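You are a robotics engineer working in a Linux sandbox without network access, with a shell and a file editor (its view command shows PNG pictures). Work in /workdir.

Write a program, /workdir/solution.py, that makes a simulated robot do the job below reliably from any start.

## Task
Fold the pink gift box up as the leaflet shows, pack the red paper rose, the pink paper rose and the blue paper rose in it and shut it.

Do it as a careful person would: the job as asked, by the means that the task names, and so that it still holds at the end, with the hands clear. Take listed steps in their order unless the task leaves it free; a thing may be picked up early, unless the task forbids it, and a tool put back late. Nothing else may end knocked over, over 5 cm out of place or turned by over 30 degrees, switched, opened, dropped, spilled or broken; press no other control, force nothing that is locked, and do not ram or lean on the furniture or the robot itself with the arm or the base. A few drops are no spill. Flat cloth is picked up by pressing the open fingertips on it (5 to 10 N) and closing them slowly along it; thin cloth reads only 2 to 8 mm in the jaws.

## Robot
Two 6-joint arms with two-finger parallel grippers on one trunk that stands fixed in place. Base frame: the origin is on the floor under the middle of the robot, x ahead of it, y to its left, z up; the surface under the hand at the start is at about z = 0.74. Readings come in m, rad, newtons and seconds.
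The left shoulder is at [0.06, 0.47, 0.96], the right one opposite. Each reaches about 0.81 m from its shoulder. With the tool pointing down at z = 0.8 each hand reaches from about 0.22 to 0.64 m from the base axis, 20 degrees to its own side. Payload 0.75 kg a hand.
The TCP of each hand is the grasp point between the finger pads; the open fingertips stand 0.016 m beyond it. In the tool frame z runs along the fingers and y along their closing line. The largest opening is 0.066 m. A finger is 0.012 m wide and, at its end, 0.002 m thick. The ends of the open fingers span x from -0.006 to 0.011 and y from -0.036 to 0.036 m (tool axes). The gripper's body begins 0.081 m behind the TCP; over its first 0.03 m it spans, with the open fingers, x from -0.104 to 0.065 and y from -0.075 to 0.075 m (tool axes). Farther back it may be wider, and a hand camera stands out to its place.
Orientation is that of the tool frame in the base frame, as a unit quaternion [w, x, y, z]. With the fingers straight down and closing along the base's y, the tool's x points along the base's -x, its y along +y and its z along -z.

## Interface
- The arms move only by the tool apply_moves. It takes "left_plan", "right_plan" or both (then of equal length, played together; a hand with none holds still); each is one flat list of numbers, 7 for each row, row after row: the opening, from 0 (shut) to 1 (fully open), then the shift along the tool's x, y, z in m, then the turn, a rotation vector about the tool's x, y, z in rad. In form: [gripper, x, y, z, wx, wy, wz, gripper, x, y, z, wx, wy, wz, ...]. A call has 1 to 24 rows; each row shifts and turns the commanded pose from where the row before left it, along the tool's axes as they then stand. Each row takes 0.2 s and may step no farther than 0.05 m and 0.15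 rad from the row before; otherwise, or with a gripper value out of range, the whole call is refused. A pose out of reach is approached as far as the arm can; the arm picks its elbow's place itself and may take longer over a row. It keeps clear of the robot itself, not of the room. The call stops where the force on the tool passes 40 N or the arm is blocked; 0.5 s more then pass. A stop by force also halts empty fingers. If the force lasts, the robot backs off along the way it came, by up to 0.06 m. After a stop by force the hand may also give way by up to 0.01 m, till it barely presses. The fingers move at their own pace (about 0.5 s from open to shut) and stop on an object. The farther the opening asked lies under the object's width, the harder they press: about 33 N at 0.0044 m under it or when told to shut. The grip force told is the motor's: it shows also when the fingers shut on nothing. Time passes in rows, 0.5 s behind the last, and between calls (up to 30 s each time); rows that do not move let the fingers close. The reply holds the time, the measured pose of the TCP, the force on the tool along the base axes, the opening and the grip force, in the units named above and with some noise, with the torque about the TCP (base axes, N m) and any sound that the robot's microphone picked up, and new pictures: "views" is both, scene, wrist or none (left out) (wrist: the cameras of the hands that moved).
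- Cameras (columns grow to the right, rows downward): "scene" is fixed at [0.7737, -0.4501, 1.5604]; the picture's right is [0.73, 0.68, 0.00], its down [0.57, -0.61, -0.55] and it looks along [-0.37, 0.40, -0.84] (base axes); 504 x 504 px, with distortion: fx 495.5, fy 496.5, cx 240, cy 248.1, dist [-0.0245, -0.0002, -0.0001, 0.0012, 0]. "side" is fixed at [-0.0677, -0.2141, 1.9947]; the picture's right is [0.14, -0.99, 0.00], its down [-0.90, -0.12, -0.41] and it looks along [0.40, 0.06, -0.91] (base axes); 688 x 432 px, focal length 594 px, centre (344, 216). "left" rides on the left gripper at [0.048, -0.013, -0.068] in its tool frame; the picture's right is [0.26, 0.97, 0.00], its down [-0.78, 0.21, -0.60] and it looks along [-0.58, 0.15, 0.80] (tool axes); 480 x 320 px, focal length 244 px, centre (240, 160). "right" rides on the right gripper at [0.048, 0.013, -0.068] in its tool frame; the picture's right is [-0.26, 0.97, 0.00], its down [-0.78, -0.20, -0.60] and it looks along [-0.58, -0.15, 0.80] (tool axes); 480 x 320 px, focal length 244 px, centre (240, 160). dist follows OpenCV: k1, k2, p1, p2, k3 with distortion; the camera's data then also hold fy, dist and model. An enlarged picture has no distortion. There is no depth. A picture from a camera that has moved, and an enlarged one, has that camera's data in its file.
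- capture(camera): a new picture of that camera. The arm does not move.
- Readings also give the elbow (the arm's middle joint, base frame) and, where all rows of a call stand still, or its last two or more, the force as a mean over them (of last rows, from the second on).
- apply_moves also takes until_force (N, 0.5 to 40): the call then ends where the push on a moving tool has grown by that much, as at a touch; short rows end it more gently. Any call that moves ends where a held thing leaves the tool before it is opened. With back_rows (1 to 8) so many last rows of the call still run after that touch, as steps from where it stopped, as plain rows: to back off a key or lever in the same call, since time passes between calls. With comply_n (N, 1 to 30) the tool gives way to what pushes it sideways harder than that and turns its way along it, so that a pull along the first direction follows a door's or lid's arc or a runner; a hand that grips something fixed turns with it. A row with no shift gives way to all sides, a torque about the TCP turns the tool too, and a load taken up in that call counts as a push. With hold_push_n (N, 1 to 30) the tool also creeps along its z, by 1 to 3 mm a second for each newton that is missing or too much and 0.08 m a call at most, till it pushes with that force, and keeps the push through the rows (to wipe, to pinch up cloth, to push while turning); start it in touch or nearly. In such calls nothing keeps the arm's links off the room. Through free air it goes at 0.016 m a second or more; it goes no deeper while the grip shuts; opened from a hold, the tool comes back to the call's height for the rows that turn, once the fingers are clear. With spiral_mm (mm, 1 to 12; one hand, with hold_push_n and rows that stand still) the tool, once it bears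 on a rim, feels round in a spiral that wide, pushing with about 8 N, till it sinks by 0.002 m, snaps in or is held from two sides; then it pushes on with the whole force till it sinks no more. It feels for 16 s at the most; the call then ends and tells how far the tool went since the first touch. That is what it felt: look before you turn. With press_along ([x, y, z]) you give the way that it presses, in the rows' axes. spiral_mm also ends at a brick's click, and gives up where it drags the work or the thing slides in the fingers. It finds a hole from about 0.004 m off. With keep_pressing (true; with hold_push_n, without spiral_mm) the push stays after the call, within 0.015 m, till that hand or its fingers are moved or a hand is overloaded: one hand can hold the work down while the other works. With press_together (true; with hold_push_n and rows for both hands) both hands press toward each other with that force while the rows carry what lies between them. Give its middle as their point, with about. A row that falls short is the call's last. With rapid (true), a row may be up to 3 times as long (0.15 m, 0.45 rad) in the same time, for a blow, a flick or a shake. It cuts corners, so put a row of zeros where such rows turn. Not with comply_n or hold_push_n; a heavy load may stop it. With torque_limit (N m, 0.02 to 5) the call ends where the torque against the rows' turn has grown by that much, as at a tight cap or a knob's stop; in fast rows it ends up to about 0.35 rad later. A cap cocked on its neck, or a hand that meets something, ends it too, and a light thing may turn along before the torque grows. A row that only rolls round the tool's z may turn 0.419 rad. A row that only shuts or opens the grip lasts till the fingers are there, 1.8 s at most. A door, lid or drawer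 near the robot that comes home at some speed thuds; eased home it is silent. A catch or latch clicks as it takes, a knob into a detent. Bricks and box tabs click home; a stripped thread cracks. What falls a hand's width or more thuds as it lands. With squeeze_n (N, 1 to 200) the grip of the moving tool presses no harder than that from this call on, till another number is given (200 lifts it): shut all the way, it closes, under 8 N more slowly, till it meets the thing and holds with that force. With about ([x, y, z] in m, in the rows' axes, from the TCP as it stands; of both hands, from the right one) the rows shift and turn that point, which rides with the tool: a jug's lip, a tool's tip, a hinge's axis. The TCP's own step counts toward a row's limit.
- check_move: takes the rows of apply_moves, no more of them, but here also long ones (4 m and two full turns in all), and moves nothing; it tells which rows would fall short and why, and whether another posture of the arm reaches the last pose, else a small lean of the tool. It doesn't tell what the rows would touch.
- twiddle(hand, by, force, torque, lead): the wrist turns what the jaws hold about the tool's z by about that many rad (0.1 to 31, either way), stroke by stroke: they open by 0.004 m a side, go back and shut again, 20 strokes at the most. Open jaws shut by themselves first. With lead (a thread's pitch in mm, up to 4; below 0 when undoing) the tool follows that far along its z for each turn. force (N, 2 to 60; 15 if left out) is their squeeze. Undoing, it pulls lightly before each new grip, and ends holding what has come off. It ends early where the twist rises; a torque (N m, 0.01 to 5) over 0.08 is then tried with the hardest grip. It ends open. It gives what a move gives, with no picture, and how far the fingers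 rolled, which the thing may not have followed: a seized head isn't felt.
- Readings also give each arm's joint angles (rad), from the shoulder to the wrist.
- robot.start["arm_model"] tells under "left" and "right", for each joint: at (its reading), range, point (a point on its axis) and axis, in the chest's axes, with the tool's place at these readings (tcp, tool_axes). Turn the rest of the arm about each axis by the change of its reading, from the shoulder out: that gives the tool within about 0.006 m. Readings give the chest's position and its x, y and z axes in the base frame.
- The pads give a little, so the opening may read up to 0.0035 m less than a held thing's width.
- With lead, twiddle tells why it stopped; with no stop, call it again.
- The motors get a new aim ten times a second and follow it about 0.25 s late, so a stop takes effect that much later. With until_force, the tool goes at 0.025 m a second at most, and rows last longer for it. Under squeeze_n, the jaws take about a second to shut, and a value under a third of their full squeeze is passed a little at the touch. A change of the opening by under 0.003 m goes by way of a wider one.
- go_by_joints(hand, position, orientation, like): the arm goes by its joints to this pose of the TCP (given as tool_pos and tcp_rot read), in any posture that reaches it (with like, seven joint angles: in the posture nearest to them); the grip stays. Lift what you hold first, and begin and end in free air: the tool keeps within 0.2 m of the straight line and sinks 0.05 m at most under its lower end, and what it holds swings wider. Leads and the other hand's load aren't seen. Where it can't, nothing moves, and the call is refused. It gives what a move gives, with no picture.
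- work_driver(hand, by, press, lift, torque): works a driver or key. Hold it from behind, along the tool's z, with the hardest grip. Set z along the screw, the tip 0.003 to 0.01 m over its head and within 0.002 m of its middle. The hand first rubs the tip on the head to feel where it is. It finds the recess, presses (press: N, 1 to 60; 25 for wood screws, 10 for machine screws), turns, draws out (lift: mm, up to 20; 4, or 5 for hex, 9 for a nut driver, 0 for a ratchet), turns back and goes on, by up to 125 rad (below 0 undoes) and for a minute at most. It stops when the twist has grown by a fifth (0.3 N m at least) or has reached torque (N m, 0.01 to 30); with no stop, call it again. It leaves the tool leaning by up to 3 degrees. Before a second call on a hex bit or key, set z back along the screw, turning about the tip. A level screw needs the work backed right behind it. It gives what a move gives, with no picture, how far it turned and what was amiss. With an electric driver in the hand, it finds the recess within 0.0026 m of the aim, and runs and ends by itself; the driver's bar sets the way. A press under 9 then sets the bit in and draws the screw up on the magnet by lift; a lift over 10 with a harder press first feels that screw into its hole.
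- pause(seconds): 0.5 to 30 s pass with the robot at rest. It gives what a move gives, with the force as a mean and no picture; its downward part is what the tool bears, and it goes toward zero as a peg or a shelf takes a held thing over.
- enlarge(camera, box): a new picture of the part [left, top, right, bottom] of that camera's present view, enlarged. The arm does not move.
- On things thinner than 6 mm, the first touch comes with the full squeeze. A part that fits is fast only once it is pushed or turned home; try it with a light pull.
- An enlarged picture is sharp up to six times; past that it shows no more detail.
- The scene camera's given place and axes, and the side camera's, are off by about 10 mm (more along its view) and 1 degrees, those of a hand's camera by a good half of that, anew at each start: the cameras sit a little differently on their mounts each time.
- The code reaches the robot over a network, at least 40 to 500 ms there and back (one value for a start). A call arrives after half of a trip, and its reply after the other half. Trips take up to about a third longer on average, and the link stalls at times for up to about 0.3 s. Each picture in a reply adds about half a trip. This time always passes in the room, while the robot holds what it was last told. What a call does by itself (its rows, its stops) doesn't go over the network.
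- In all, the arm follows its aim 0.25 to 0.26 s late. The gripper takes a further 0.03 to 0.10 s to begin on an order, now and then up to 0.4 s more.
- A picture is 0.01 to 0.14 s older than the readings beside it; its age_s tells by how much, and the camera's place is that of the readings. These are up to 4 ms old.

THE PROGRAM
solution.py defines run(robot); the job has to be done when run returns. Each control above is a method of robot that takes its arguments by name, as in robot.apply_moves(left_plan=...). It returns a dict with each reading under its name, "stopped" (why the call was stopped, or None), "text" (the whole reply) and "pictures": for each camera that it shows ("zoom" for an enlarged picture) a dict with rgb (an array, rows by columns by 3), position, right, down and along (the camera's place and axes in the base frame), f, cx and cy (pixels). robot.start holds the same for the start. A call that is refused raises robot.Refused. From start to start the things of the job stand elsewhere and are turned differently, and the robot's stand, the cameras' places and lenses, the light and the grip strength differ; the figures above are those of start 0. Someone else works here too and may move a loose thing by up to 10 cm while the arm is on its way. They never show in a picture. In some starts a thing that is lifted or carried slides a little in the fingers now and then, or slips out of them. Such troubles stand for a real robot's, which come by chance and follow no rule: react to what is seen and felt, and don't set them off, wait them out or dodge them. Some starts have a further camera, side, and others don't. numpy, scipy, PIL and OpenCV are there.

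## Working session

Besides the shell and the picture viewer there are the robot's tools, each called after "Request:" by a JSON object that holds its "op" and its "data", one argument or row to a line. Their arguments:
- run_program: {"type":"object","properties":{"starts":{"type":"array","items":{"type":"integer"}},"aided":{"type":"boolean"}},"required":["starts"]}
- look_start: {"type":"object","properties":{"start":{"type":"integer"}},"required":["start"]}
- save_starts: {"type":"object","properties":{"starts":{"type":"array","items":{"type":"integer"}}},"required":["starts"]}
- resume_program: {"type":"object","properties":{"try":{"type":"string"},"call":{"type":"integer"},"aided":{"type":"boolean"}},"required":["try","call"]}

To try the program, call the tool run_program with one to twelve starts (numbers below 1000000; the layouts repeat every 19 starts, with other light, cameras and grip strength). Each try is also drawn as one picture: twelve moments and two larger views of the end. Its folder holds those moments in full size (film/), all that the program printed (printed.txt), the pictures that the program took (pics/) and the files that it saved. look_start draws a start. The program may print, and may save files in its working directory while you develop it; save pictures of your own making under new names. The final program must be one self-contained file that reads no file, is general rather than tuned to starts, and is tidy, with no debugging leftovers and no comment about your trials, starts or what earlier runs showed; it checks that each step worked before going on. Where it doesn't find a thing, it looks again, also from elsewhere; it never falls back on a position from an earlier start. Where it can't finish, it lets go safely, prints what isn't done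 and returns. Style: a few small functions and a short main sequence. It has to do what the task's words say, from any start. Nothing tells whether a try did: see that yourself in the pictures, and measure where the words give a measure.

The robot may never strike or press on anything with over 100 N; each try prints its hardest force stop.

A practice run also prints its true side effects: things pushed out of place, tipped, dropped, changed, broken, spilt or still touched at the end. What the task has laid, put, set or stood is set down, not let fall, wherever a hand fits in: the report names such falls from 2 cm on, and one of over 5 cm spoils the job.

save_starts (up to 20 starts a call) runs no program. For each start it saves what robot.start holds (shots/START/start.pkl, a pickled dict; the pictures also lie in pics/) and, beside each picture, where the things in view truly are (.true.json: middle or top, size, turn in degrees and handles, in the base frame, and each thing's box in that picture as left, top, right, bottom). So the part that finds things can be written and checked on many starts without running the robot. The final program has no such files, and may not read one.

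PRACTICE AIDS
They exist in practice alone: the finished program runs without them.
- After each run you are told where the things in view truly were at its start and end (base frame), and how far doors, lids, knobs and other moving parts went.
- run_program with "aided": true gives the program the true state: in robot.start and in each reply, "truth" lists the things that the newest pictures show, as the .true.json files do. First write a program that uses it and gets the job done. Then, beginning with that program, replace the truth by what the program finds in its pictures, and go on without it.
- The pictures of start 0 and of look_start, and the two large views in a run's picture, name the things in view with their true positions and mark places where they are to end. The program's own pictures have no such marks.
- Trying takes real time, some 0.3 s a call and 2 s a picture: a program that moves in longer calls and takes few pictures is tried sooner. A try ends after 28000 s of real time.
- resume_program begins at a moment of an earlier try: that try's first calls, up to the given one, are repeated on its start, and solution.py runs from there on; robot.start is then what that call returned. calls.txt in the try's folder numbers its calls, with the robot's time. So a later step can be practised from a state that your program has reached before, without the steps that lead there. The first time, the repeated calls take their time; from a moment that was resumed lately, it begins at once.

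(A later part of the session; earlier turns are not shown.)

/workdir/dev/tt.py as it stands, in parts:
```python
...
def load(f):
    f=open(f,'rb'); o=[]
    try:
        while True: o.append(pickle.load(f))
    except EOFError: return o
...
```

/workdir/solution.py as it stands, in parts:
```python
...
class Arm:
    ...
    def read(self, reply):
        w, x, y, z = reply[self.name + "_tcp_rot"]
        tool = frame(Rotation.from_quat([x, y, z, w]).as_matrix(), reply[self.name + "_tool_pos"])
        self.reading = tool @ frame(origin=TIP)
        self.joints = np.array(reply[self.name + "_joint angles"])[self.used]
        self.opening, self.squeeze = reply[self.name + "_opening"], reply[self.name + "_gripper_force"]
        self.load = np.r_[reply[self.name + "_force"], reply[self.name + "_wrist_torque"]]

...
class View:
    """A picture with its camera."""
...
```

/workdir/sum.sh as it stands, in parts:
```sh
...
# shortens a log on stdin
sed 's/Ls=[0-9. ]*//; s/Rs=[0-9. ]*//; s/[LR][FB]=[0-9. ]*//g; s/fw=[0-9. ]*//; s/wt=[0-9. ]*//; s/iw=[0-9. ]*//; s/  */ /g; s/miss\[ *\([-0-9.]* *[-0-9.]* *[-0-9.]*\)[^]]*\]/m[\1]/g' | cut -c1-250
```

```bash
cd /workdir && sed -n '/^def run(/,/^BLOB/p' runs/047_start1/solution.py | grep -v ^BLOB; cat runs/047_start1/log.txt runs/049_start1/log.txt | sed 's/Ls=[0-9. ]*//; s/Rs=[0-9. ]*//; s/[LR]B=[0-9. ]*//g; s/  */ /g; s/miss\[ *\([-0-9.]* *[-0-9.]* *[-0-9.]*\)[^]]*\]/m[\1]/g' | cut -c1-170; cat > tmp/t.py <<'E'
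exec(open('/workdir/dev/tt.py').read())
import json
np.set_printoptions(precision=2,suppress=True,linewidth=200)
rows=[]
for s in range(19):
    st=pickle.load(open(f'shots/{s}/start.pkl','rb'))
    for c in ('left','right'):
        v=View(st['pictures'][c])
        for t in json.load(open(glob.glob(f'shots/{s}/pics/*_{c}.true.json')[0]))['things']:
            if t['name'] in('paper rose','fringed pompom') and 'box' in t:
                l,tp,r,b=t['box']; cx,cy=(l+r)//2,(tp+b)//2; k=max(2,(r-l)//5)
                if r-l<18 or b-tp<18: continue
                sl=np.s_[cy-k:cy+k,cx-k:cx+k]
                rows.append((t['name'][0],*[np.median(a[sl]) for a in (v.pink,v.warm,v.brightness)],*np.median(v.rgb[sl].reshape(-1,3),0)))
for k,f in (('pompom',lambda r:r[0]=='f'),('blue',lambda r:r[0]=='p' and r[2]<0),('red',lambda r:r[0]=='p' and r[2]>.42),('pink',lambda r:r[0]=='p' and 0<r[2]<=.42)):
    a=np.array([r[1:] for r in rows if f(r)]); print(k,len(a),a.min(0),np.median(a,0),a.max(0))
E
python3 tmp/t.py
```

```text
def run(robot):
    rig,ex=restore(robot,BLOB)
    T=rig.robot.truth
    box=truebox(rig)
    def st(t):
        state(rig,box,t,'right' if 'press' in t else 'left')
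        if t in ('closed','press 26','done'): zoom(rig,'scene',carry(box,[0,.07,.05]),0.14)
    raise_front(rig,truebox(rig),T['wall top']['now']+T['inner wall']['now'],st); mark(rig,'up')
    roll_front(rig,truebox(rig),[T[k]['now'] for k in ('front wall','wall top','inner wall')],st); mark(rig,'closed')
    press_top(rig,truebox(rig),st); mark(rig,'front')
[281] scoop l:[ 7.4 134.5 23.6] m[7.4 9.8 -5.9] F[-3. 10. 3.] op27.0,3N | LF=84.9 RF=87.5 fw=7.4 wt=20.2 iw=16.0 box=[0.328, -0.044, 0.741],179.0,0
[282] pinch l:[ 2.3 134.7 23.6] m[2.3 -0.2 -1.5] F[ 5. -4. -2.] op3.4,10N | LF=84.9 RF=87.4 fw=6.9 wt=24.7 iw=30.6 box=[0.326, -0.042, 0.741],-180.0,0
[283] bend l:[ 1.6 121.5 17.8] m[1.6 4.5 -7.] F[-4. 8. 8.] op2.6,8N | LF=84.9 RF=87.4 wt=18.6 iw=94.5 box=[0.326, -0.042, 0.741],-180.0,0
[284] bent l:[ 1.7 121.4 17.6] m[1.7 4.3 -7.2] F[-2. 7. 8.] op2.6,8N | LF=84.9 RF=87.4 wt=18.0 iw=95.9 box=[0.326, -0.042, 0.741],-180.0,0
[285] 40 l:[ 1.3 115. 47.5] m[1.3 4.8 -10.7] F[-0. 4. -5.] op2.6,8N | LF=84.9 RF=87.9 fw=35.8 wt=12.8 iw=51.5 box=[0.326, -0.042, 0.742],-179.0,0
[286] 80 l:[ 1.7 87.8 66.5] m[1.7 7.4 -8.6] F[-6. 11. -3.] op2.6,8N | LF=87.8 RF=89.1 fw=73.1 wt=7.1 iw=22.4 bw=0.9 box=[0.326, -0.041, 0.742],-179.0,1
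[289] off l:[ -0.3 108.3 103.8] m[-0.3 3. -9.4] F[ 1. -1. -4.] op30.4,0N | LF=86.2 RF=88.1 fw=39.8 wt=8.3 iw=41.6 box=[0.326, -0.042, 0.741],-179.0,0
MARK up at call 289
[293] wall 90 l:[37. 75.2 49.9] m[-0.8 3.2 -1.6] F[-4. 6. 3.] op47.2,0N | LF=88.7 RF=89.4 fw=82.2 wt=16.0 iw=71.2 box=[0.326, -0.041, 0.741],-179.0,0
[294] slope 195 l:[37.7 64.1 40.8] m[-0.2 1.7 0.2] F[-5. 7. 4.] op36.9,2N | LF=89.4 RF=89.6 fw=88.7 wt=17.9 iw=85.2 box=[0.326, -0.041, 0.741],-179.0,0
[295] slope 232 l:[37.9 67.5 27.4] m[0. 1.5 0.4] F[-4. 6. 5.] op27.5,1N | LF=89.6 RF=89.6 fw=89.9 wt=22.6 iw=113.8 box=[0.326, -0.041, 0.741],-179.0,0
[296] closing l:[37.9 71.7 25.9] m[0.2 -0. 1.5] F[ 4. -4. 2.] op17.6,8N | LF=89.9 RF=90.0 fw=90.5 wt=22.3 iw=130.0 box=[0.326, -0.041, 0.741],-179.0,0
[297] closed l:[37.8 74.4 26. ] m[0.1 -1.3 1.8] F[ 7. -8. 2.] op12.0,17N | LF=89.8 RF=90.5 fw=90.6 wt=37.8 iw=127.7 box=[0.326, -0.041, 0.741],-179.0,0
MARK closed at call 298
[302] press 0 r:[-50.1 73.7 49.1] m[0.1 1.6 3.1] F[2. 1. 6.] op0.1,26N | LF=89.9 RF=90.1 fw=90.6 wt=44.6 iw=125.5 bw=-0.9 box=[0.326, -0.042, 0.744],-179.0,2
[303] press 10 r:[-50. 74.3 48.9] m[0.2 2.2 2.9] F[ 1. 2. 10.] op0.1,26N | LF=89.9 RF=90.0 fw=90.6 wt=46.4 iw=124.7 bw=-0.9 box=[0.326, -0.042, 0.744],-179.0,2
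[304] press 18 r:[-50. 74. 48.7] m[0.2 1.9 2.7] F[ 1. 0. 14.] op0.1,25N | LF=89.9 RF=90.0 fw=90.6 wt=47.7 iw=124.3 bw=-0.9 box=[0.326, -0.042, 0.744],-179.0,2
[305] press 26 r:[-50. 73.4 48.3] m[0.2 1.3 2.3] F[ 1. 1. 21.] op0.1,26N | LF=89.9 RF=90.0 fw=90.6 wt=50.6 iw=123.1 bw=-0.9 box=[0.325, -0.042, 0.744],-179.0,2
[308] open l:[36.3 76.7 23. ] m[-0.9 1. -2.6] F[ 3. -5. -1.] op39.5,1N | LF=89.0 RF=89.4 fw=84.2 wt=36.9 iw=100.9 box=[0.325, -0.034, 0.741],-178.0,0
[309] done l:[35.3 77.5 77.6] m[-1.9 1.8 -8.1] F[ 1. -1. -4.] op39.5,0N | LF=87.1 RF=88.7 fw=62.7 wt=29.5 iw=83.4 bw=3.1 box=[0.327, -0.039, 0.759],-179.0,7
MARK front at call 310
[300] light l:[37.1 73.6 18.8] m[-0.9 0.1 1.6] F[ 2. -2. 1.] op9.4,7N | LF=90.0 fw=90.6 wt=57.9 iw=120.2 box=[0.326, -0.041, 0.741],-179.0,0
[306] press 18 r:[-49.7 71. 47.7] m[0.3 1. 2.7] F[-1. -2. 15.] op0.1,26N | LF=90.0 fw=90.6 wt=60.8 iw=118.6 bw=-0.8 box=[0.325, -0.042, 0.743],-179.0,1
[308] press 26 r:[-49.8 70.7 47. ] m[0.2 0.7 2.] F[ 0. 2. 23.] op0.1,26N | LF=89.6 fw=90.0 wt=69.1 iw=110.9 bw=-0.8 box=[0.325, -0.042, 0.743],-179.0,1
 call 310 SOUND ['heard: click, click']
[310] press 31 r:[-49.6 70. 45.9] m[0.4 -0. 0.9] F[-0. -2. 25.] op0.1,26N | LF=89.6 fw=89.6 wt=81.3 iw=99.2 box=[0.325, -0.042, 0.742],-179.0,0
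[312] press 36 r:[-49.7 69.8 45.7] m[0.3 -0.2 0.7] F[ 0. -1. 28.] op0.1,26N | LF=89.6 fw=89.6 wt=83.2 iw=97.3 box=[0.325, -0.042, 0.742],-179.0,0
 call 313 ["right hand out of reach, approached as far as the arm can: row 1 (row 1: the arm would meet the robot's body; short by 0.006 m and 0.017 rad)"]
[314] press 40 r:[-49.6 69.7 45.4] m[0. -0.1 -0.2] F[ 0. 1. 28.] op0.1,26N | LF=89.6 fw=89.6 wt=86.0 iw=94.6 box=[0.325, -0.042, 0.742],-179.0,0
 call 315 ["right hand out of reach, approached as far as the arm can: row 1 (row 1: the arm would meet the robot's body; short by 0.012 m and 0.035 rad)"]
[316] press 44 r:[-49.8 69.8 44.8] m[0. -0.1 -0.3] F[-0. 0. 29.] op0.1,26N | LF=89.6 fw=89.6 wt=88.9 iw=91.7 box=[0.325, -0.041, 0.742],-179.0,0
[317] press on r:[-49.9 69.7 44.6] m[-0.1 -0.1 -0.5] F[-0. -0. 28.] op0.1,26N | LF=89.6 fw=89.6 wt=91.3 iw=89.3 box=[0.325, -0.041, 0.742],-179.0,0
[317] left l:[36. 74.3 17.3] m[-2. 0.8 0.1] F[ 1. 0. -0.] op9.2,7N | 
[320] open l:[34.6 75.8 15.7] m[-1.5 1.4 -1.5] F[ 5. -5. -2.] op39.4,0N | LF=89.5 fw=89.3 wt=89.6 iw=89.5 box=[0.327, -0.042, 0.741],-178.0,0
[321] done l:[34.1 76.4 70.5] m[-2. 2.1 -6.6] F[ 1. -1. -3.] op39.4,0N | LF=89.5 fw=89.3 wt=89.6 iw=89.5 box=[0.327, -0.042, 0.741],-178.0,0
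pompom 9 [-0.3   0.38 38.21 38.    5.    1.  ] [ 0.27  0.47 63.88 65.   16.    3.5 ] [  0.46   0.52 107.86 107.    91.5    8.  ]
blue 16 [-0.04 -0.5  69.83  3.   34.5  69.  ] [ 0.04 -0.48 87.18  8.   45.5  87.  ] [  0.06  -0.4  155.57  18.5   81.5  156.  ]
red 17 [ 0.57  0.47 53.56 54.    3.    5.  ] [ 0.6   0.51 75.84 76.    7.   11.5 ] [ 0.65  0.61 92.93 93.   11.   18.  ]
pink 21 [ 0.    0.06 34.1  34.   26.   27.  ] [  0.38   0.24 105.69 105.    36.    50.  ] [  0.43   0.27 170.   170.    68.    94.  ]
```

```bash
cd /workdir; ls dev; wc -l dev/core.py dev/vision.py dev/box.py dev/flat.py dev/fold.py dev/dbg.py; cat mk.sh
```

```text
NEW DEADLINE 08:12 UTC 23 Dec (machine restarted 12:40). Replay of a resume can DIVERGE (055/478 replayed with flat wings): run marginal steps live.
run_program runs starts in PARALLEL (sim 1.45x faster than real); reply costs ~900 tokens per start. Small grip changes don't drop a held rose.
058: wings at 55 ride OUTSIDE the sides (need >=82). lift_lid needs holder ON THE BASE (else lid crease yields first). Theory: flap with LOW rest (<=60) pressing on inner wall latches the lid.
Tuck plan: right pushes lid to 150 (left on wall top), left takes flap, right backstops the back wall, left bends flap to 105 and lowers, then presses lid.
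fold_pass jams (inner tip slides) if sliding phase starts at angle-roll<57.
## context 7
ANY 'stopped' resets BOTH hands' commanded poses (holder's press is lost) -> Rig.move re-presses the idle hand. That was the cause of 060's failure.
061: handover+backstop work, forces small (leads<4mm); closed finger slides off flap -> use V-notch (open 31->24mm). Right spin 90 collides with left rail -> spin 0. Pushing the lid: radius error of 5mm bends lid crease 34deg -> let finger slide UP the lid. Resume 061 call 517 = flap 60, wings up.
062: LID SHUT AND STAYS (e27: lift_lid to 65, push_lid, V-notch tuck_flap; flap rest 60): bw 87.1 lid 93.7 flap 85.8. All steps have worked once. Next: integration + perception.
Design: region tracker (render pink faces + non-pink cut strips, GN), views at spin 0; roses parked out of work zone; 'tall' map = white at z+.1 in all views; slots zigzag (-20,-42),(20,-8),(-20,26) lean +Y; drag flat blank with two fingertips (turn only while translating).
PARTS
box.py
cal1.py
cal2.py
core.py
dbg.py
e1.py
e10.py
e11.py
e12.py
e13.py
e14.py
e15.py
e16.py
e17.py
e18.py
e19.py
e2.py
e20.py
e21.py
e22.py
e23.py
e24.py
e25.py
e26.py
e27.py
e3.py
e4.py
e5.py
e6.py
e7.py
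e8.py
e9.py
fing.py
flat.py
fold.py
fold_062.py
kin0.py
lib.py
old
ortho.py
t1.py
t2.py
tt.py
vis0.py
vision.py
  311 dev/core.py
  151 dev/vision.py
  164 dev/box.py
   98 dev/flat.py
  302 dev/fold.py
   83 dev/dbg.py
 1109 total
#!/bin/bash
# mk.sh experiment [state.pkl | run-number call]
cd /workdir; cat $(cat dev/PARTS) dev/dbg.py dev/$1.py > solution.py
if [ -n "$3" ]; then python3 - <<P
import pickle,glob
f=open(glob.glob('runs/$2_*/snaps.pkl')[0],'rb'); got=None
try:
    while True:
        d=pickle.load(f)
        if d['n']==$3: got=d
except EOFError: pass
assert got; pickle.dump(got,open('tmp/state.pkl','wb'))
P
echo "BLOB='$(base64 -w0 tmp/state.pkl)'" >> solution.py
elif [ -n "$2" ]; then echo "BLOB='$(base64 -w0 $2)'" >> solution.py; fi
python3 -c "import ast;ast.parse(open('solution.py').read())"
```

```bash
cd /workdir; cat dev/core.py
```

```text
"""Folds the pink gift box as its leaflet shows, packs the three paper roses and shuts it."""
import re
from copy import copy

import cv2
import numpy as np
from scipy.ndimage import map_coordinates
from scipy.optimize import least_squares
from scipy.spatial.transform import Rotation

MM = 0.001
HANDS = ("left", "right")
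TABLE_Z = 0.74
FULL_OPENING = 0.066
TIP = np.array([3.2, 0.0, 16.0]) * MM     # middle of the shut fingertips, tool frame
DOWN = np.diag([-1.0, 1.0, -1.0])         # the tool's axes with the fingers straight down


class Failed(Exception):
    """A step could not be done."""


# ---------------------------------------------------------------- geometry

def turn(vector):
    """Rotation matrix of a rotation vector."""
    return cv2.Rodrigues(np.asarray(vector, float))[0]


def turn_vector(matrix):
    return Rotation.from_matrix(matrix).as_rotvec()


def about(axis, degrees):
    """Rotation matrix about x, y or z (0, 1, 2)."""
    return turn(np.eye(3)[axis] * np.radians(degrees))


def frame(rotation=np.eye(3), origin=(0, 0, 0)):
    result = np.eye(4)
    result[:3, :3], result[:3, 3] = rotation, origin
    return result


def twist(six):
    return frame(turn(six[:3]), six[3:])


def pivot(point, vector):
    """Frame that turns about an axis through a point."""
    rotation = turn(vector)
    return frame(rotation, point - rotation @ point)


def inverse(pose):
    return frame(pose[:3, :3].T, -pose[:3, :3].T @ pose[:3, 3])


def carry(pose, points):
    return np.asarray(points) @ pose[:3, :3].T + pose[:3, 3]


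def unit(vectors):
    vectors = np.asarray(vectors, float)
    return vectors / (np.linalg.norm(vectors, axis=-1, keepdims=True) + 1e-12)


def gap(start, end):
    """Shift and turn (base axes) that lead from one pose to another."""
    return np.r_[end[:3, 3] - start[:3, 3], turn_vector(end[:3, :3] @ start[:3, :3].T)]


def camera_frame(picture):
    axes = Rotation.from_matrix(np.c_[picture["right"], picture["down"], picture["along"]])
    return frame(axes.as_matrix(), picture["position"])


def lifted(pose, height):
    return frame(origin=(0, 0, height)) @ pose


def nudged(pose, six):
    return frame(turn(six[3:]) @ pose[:3, :3], pose[:3, 3] + six[:3])


# ---------------------------------------------------------------- arms

STIFFNESS = np.array([50.0, 320, 240, 45, 110, 20])          # of the joints, N m per rad
STICTION = np.array([2.5, 12, 5.5, 3, 5, 3]) * 1e-3          # by how much a moving joint trails, rad
MOST_TRIM = np.repeat([0.008, 0.02], 3)
NO_PUSH = np.zeros(6)


class Arm:
    """Kinematics of one arm. Its poses are those of the point between the fingertips."""

    def __init__(self, start, name):
        model = start["arm_model"][name]
        self.name = name
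        self.used = [i for i, (low, high) in enumerate(model["range"]) if high > low]
        chest = np.array(start["chest position"])
        self.points = np.array(model["point"])[self.used] + chest
        self.axes = unit(np.array(model["axis"])[self.used])
        self.zero = np.array(model["at"])[self.used]
        self.limits = np.array(model["range"])[self.used] + [0.06, -0.06]
        axes = Rotation.from_matrix(np.array(model["tool_axes"]).T).as_matrix()
        self.home = frame(axes, model["tcp"] + chest) @ frame(origin=TIP)
        self.errors = np.zeros(18)      # of the joints' zeros, the arm's foot and the camera's mount
        self.read(start)
        self.rest()
        self.aim = frame(DOWN, self.reading[:3, 3])
        self.camera = inverse(self.reading) @ camera_frame(start["pictures"][name])
        self.grip = min(1.0, self.opening / FULL_OPENING)

    def read(self, reply):
        w, x, y, z = reply[self.name + "_tcp_rot"]
        tool = frame(Rotation.from_quat([x, y, z, w]).as_matrix(), reply[self.name + "_tool_pos"])
        self.reading = tool @ frame(origin=TIP)
        self.joints = np.array(reply[self.name + "_joint angles"])[self.used]
        self.opening, self.squeeze = reply[self.name + "_opening"], reply[self.name + "_gripper_force"]
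        self.load = np.r_[reply[self.name + "_force"], reply[self.name + "_wrist_torque"]]

    def rest(self):
        """The commanded pose has become the measured one."""
        self.aim, self.goal, self.push = self.reading, self.pose, NO_PUSH
        self.planned, self.heading, self.trim = self.solve(self.reading, self.joints), np.zeros(6), np.zeros(6)

    def learn(self, miss):
        """Later moves make up for this miss (shift and turn from the goal)."""
        trim = np.clip(self.trim - miss, -MOST_TRIM, MOST_TRIM)
        miss, self.trim = self.trim - trim, trim
        self.goal = nudged(self.goal, miss)
        self.planned = self.reach(self.goal, self.planned)[1]

    def correct(self, errors):
        self.errors = errors
        self.goal = self.correction(self.planned) @ self.forward(self.planned)[0]

    def links(self, joints):
        result = [np.eye(4)]
        for point, axis, angle in zip(self.points, self.axes, joints - self.zero):
            result.append(result[-1] @ pivot(point, axis * angle))
        return result

    def correction(self, joints, errors=None):
        """Frame that takes what is read at these joint angles to where it truly is."""
        errors = self.errors if errors is None else errors
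        foot = frame(origin=self.points[1]) @ twist(errors[6:12]) @ frame(origin=-self.points[1])
        return foot @ self.links(joints + errors[:6])[-1] @ inverse(self.links(joints)[-1])

    @property
    def pose(self):
        return self.correction(self.joints) @ self.reading

    def forward(self, joints):
        """The pose at these joint angles, and its slope."""
        links = self.links(joints)
        pose = links[-1] @ self.home
        axes = np.array([link[:3, :3] @ axis for link, axis in zip(links, self.axes)])
        points = np.array([carry(link, point) for link, point in zip(links, self.points)])
        return pose, np.c_[np.cross(axes, pose[:3, 3] - points), axes].T

    def solve(self, pose, joints):
        """Joint angles near the given ones at which the arm reads this pose, or None."""
        for _ in range(40):
            now, slope = self.forward(joints)
            miss = gap(now, pose)
            if np.abs(miss).max() < 1e-4:
                return joints
            step = np.linalg.solve(slope.T @ slope + 1e-5 * np.eye(6), slope.T @ miss)
            joints = np.clip(joints + step / max(1, np.abs(step).max() / 0.3), *self.limits.T)
        return None

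    def reach(self, pose, joints):
        """What the arm reads at a true pose, and its joint angles there."""
        for _ in range(2):
            reading = inverse(self.correction(joints)) @ pose
            joints = self.solve(reading, joints)
            if joints is None:
                raise Failed(f"the {self.name} arm does not reach {np.round(pose[:3, 3], 3)}")
        return reading, joints

    def row(self, pose, grip, push):
        """Plans a row to a true pose, allowing for the joints' friction and for how they give under the push."""
        reading, joints = self.reach(pose, self.planned)
        change = 0.6 if push[2] < -15 else 2
        self.heading = np.clip(self.heading + np.clip((joints - self.planned) / 0.002, -change, change), -1, 1)
        slope = self.forward(joints)[1]
        friction = np.linalg.solve(slope @ slope.T + 1e-6 * np.eye(6), slope @ (STICTION * STIFFNESS * self.heading))
        friction[2] *= np.clip(1 + push[2] / 15, 0, 1)
        aim = nudged(reading, slope @ (slope.T @ (friction + push) / STIFFNESS) + self.trim)
        move = frame(origin=TIP) @ inverse(self.aim) @ aim @ frame(origin=-TIP)
        self.aim, self.goal, self.grip, self.push, self.planned = aim, pose, grip, push, joints
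        return [grip, *move[:3, 3], *turn_vector(move[:3, :3])]


class Rig:
    """Moves the arms along true poses and takes pictures with true camera poses."""

    def __init__(self, robot):
        self.robot = robot
        self.arms = {hand: Arm(robot.start, hand) for hand in HANDS}
        self.reply = robot.start

    def note(self, reply):
        self.reply = reply
        for arm in self.arms.values():
            arm.read(reply)

    def rows(self, paths, step, swing):
        """Cuts paths of (pose, grip, push) into rows, each with the arm's state after it and its leg of the path."""
        arms = {hand: copy(self.arms[hand]) for hand in paths}
        rows = {hand: [] for hand in paths}
        for leg, goals in enumerate(zip(*paths.values())):
            starts = [copy(arm) for arm in arms.values()]
            ways = [gap(start.goal, goal[0]) for start, goal in zip(starts, goals)]
            count = int(max(max(np.linalg.norm(way[:3]) / step, np.linalg.norm(way[3:]) / swing,
                                np.linalg.norm(goal[2][:3] - start.push[:3]) / 8)
                            for start, way, goal in zip(starts, ways, goals)) + 0.95) or 1
            for hand, start, way, (_, grip, push) in zip(paths, starts, ways, goals):
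                for share in np.arange(1, count + 1) / count:
                    row = arms[hand].row(nudged(start.goal, way * share), start.grip + (grip - start.grip) * share,
                                         start.push + (push - start.push) * share)
                    rows[hand].append((row, copy(arms[hand]), leg))
        for hand in paths:      # the fingers are quicker than the arm: they keep a row behind
            grips = [self.arms[hand].grip] + [state.grip for _, state, _ in rows[hand]]
            for grip, (row, _, _) in zip(grips, rows[hand][:-1]):
                row[0] = grip
        return rows

    def move(self, paths, step=0.03, swing=0.1, **options):
        """Plays the paths together. Tells whether they ran to their end."""
        rows = self.rows(paths, step, swing)
        for first in range(0, len(next(iter(rows.values()))), 24):
            parts = {hand: rows[hand][first:first + 24] for hand in rows}
            plans = {hand + "_plan": [float(x) for row, *_ in part for x in row] for hand, part in parts.items()}
            reply = self.robot.apply_moves(**plans, **options)
            short = re.search(r"out of reach.*?row (\d+)", reply["text"])
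            stop = re.search(r"in row (\d+)", reply["stopped"] or "") or short
            for hand, part in parts.items():
                row, state, leg = part[min(int(stop[1]), len(part)) - 1 if stop else -1]
                vars(self.arms[hand]).update(vars(state), grip=row[0])
            self.note(reply)
            if reply["stopped"]:
                self.recover([hand for hand in HANDS if hand not in paths])
            if reply["stopped"] or short:
                self.stop, self.leg = reply["stopped"] or "", leg
                return False
        return True

    def recover(self, idle):
        """A stop lets both arms rest where they are; an idle hand that was pressing presses again."""
        pushes = {hand: self.arms[hand].push for hand in idle}
        for arm in self.arms.values():
            arm.rest()
        for hand, push in pushes.items():
            if push.any():
                self.go(hand, self.arms[hand].pose, push=push)

    def follow(self, hand, path, **options):
        """Like move, but goes on where the call ended only because the card no longer pressed on the fingers."""
        for _ in range(5):
            if self.move({hand: path}, **options):
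                return True
            if "left the tool" not in self.stop:
                break
            pose, _, push = path[self.leg]
            path = [(pose, self.arms[hand].grip, push)] + path[self.leg:]
        return False

    def go(self, hand, *poses, grip=None, push=NO_PUSH, **options):
        grip = self.arms[hand].grip if grip is None else grip
        return self.move({hand: [(pose, grip, push) for pose in poses]}, **options)

    def fly(self, hand, *poses, **options):
        """A move through free air, which also tells how far the arm hangs off its goal."""
        arm = self.arms[hand]
        if self.go(hand, *poses, **options):
            arm.learn(gap(arm.goal, arm.pose))

    def hop(self, hand, pose, height=0.075, **options):
        """Up to this height over the table, across with the wrist turning the way it can, and down to the pose."""
        arm = self.arms[hand]
        start, end = (lifted(p, max(0, TABLE_Z + height - p[2, 3])) for p in (arm.goal, pose))
        joints = arm.reach(end, arm.planned * [1, 1, 1, 0, 1, 0])[1]
        middle = frame(arm.forward((arm.planned + joints) / 2)[0][:3, :3], (start[:3, 3] + end[:3, 3]) / 2)
        if abs(joints[5] - arm.planned[5]) > 2:
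            self.fly(hand, start, middle, end, **options)
        elif np.abs(gap(start, end)[:2]).max() > 0.02:
            self.fly(hand, start, end, **options)
        if np.abs(gap(arm.goal, pose)).max() > 0.002:
            self.fly(hand, pose, **options)

    def insist(self, goals, leads):
        """Brings the hands to their goals against a force that yields: each aim leads its hand by as much as that lags."""
        for _ in range(4):
            self.move({hand: [(frame(origin=leads[hand]) @ pose, *rest)] for hand, (pose, *rest) in goals.items()}, step=0.008)
            lags = {hand: gap(self.arms[hand].pose, goal[0])[:3] for hand, goal in goals.items()}
            if np.linalg.norm(list(lags.values()), axis=1).max() < 0.003:
                break
            for hand, lag in lags.items():
                leads[hand] = np.clip(leads[hand] + lag, -0.02, 0.02)

    def wait(self, seconds):
        self.note(self.robot.pause(seconds=seconds))

    def look(self, camera):
        if camera in HANDS:
            self.wait(0.6)
        picture = self.robot.capture(camera=camera)["pictures"][camera]
        return View(picture, self.arms.get(camera))
```

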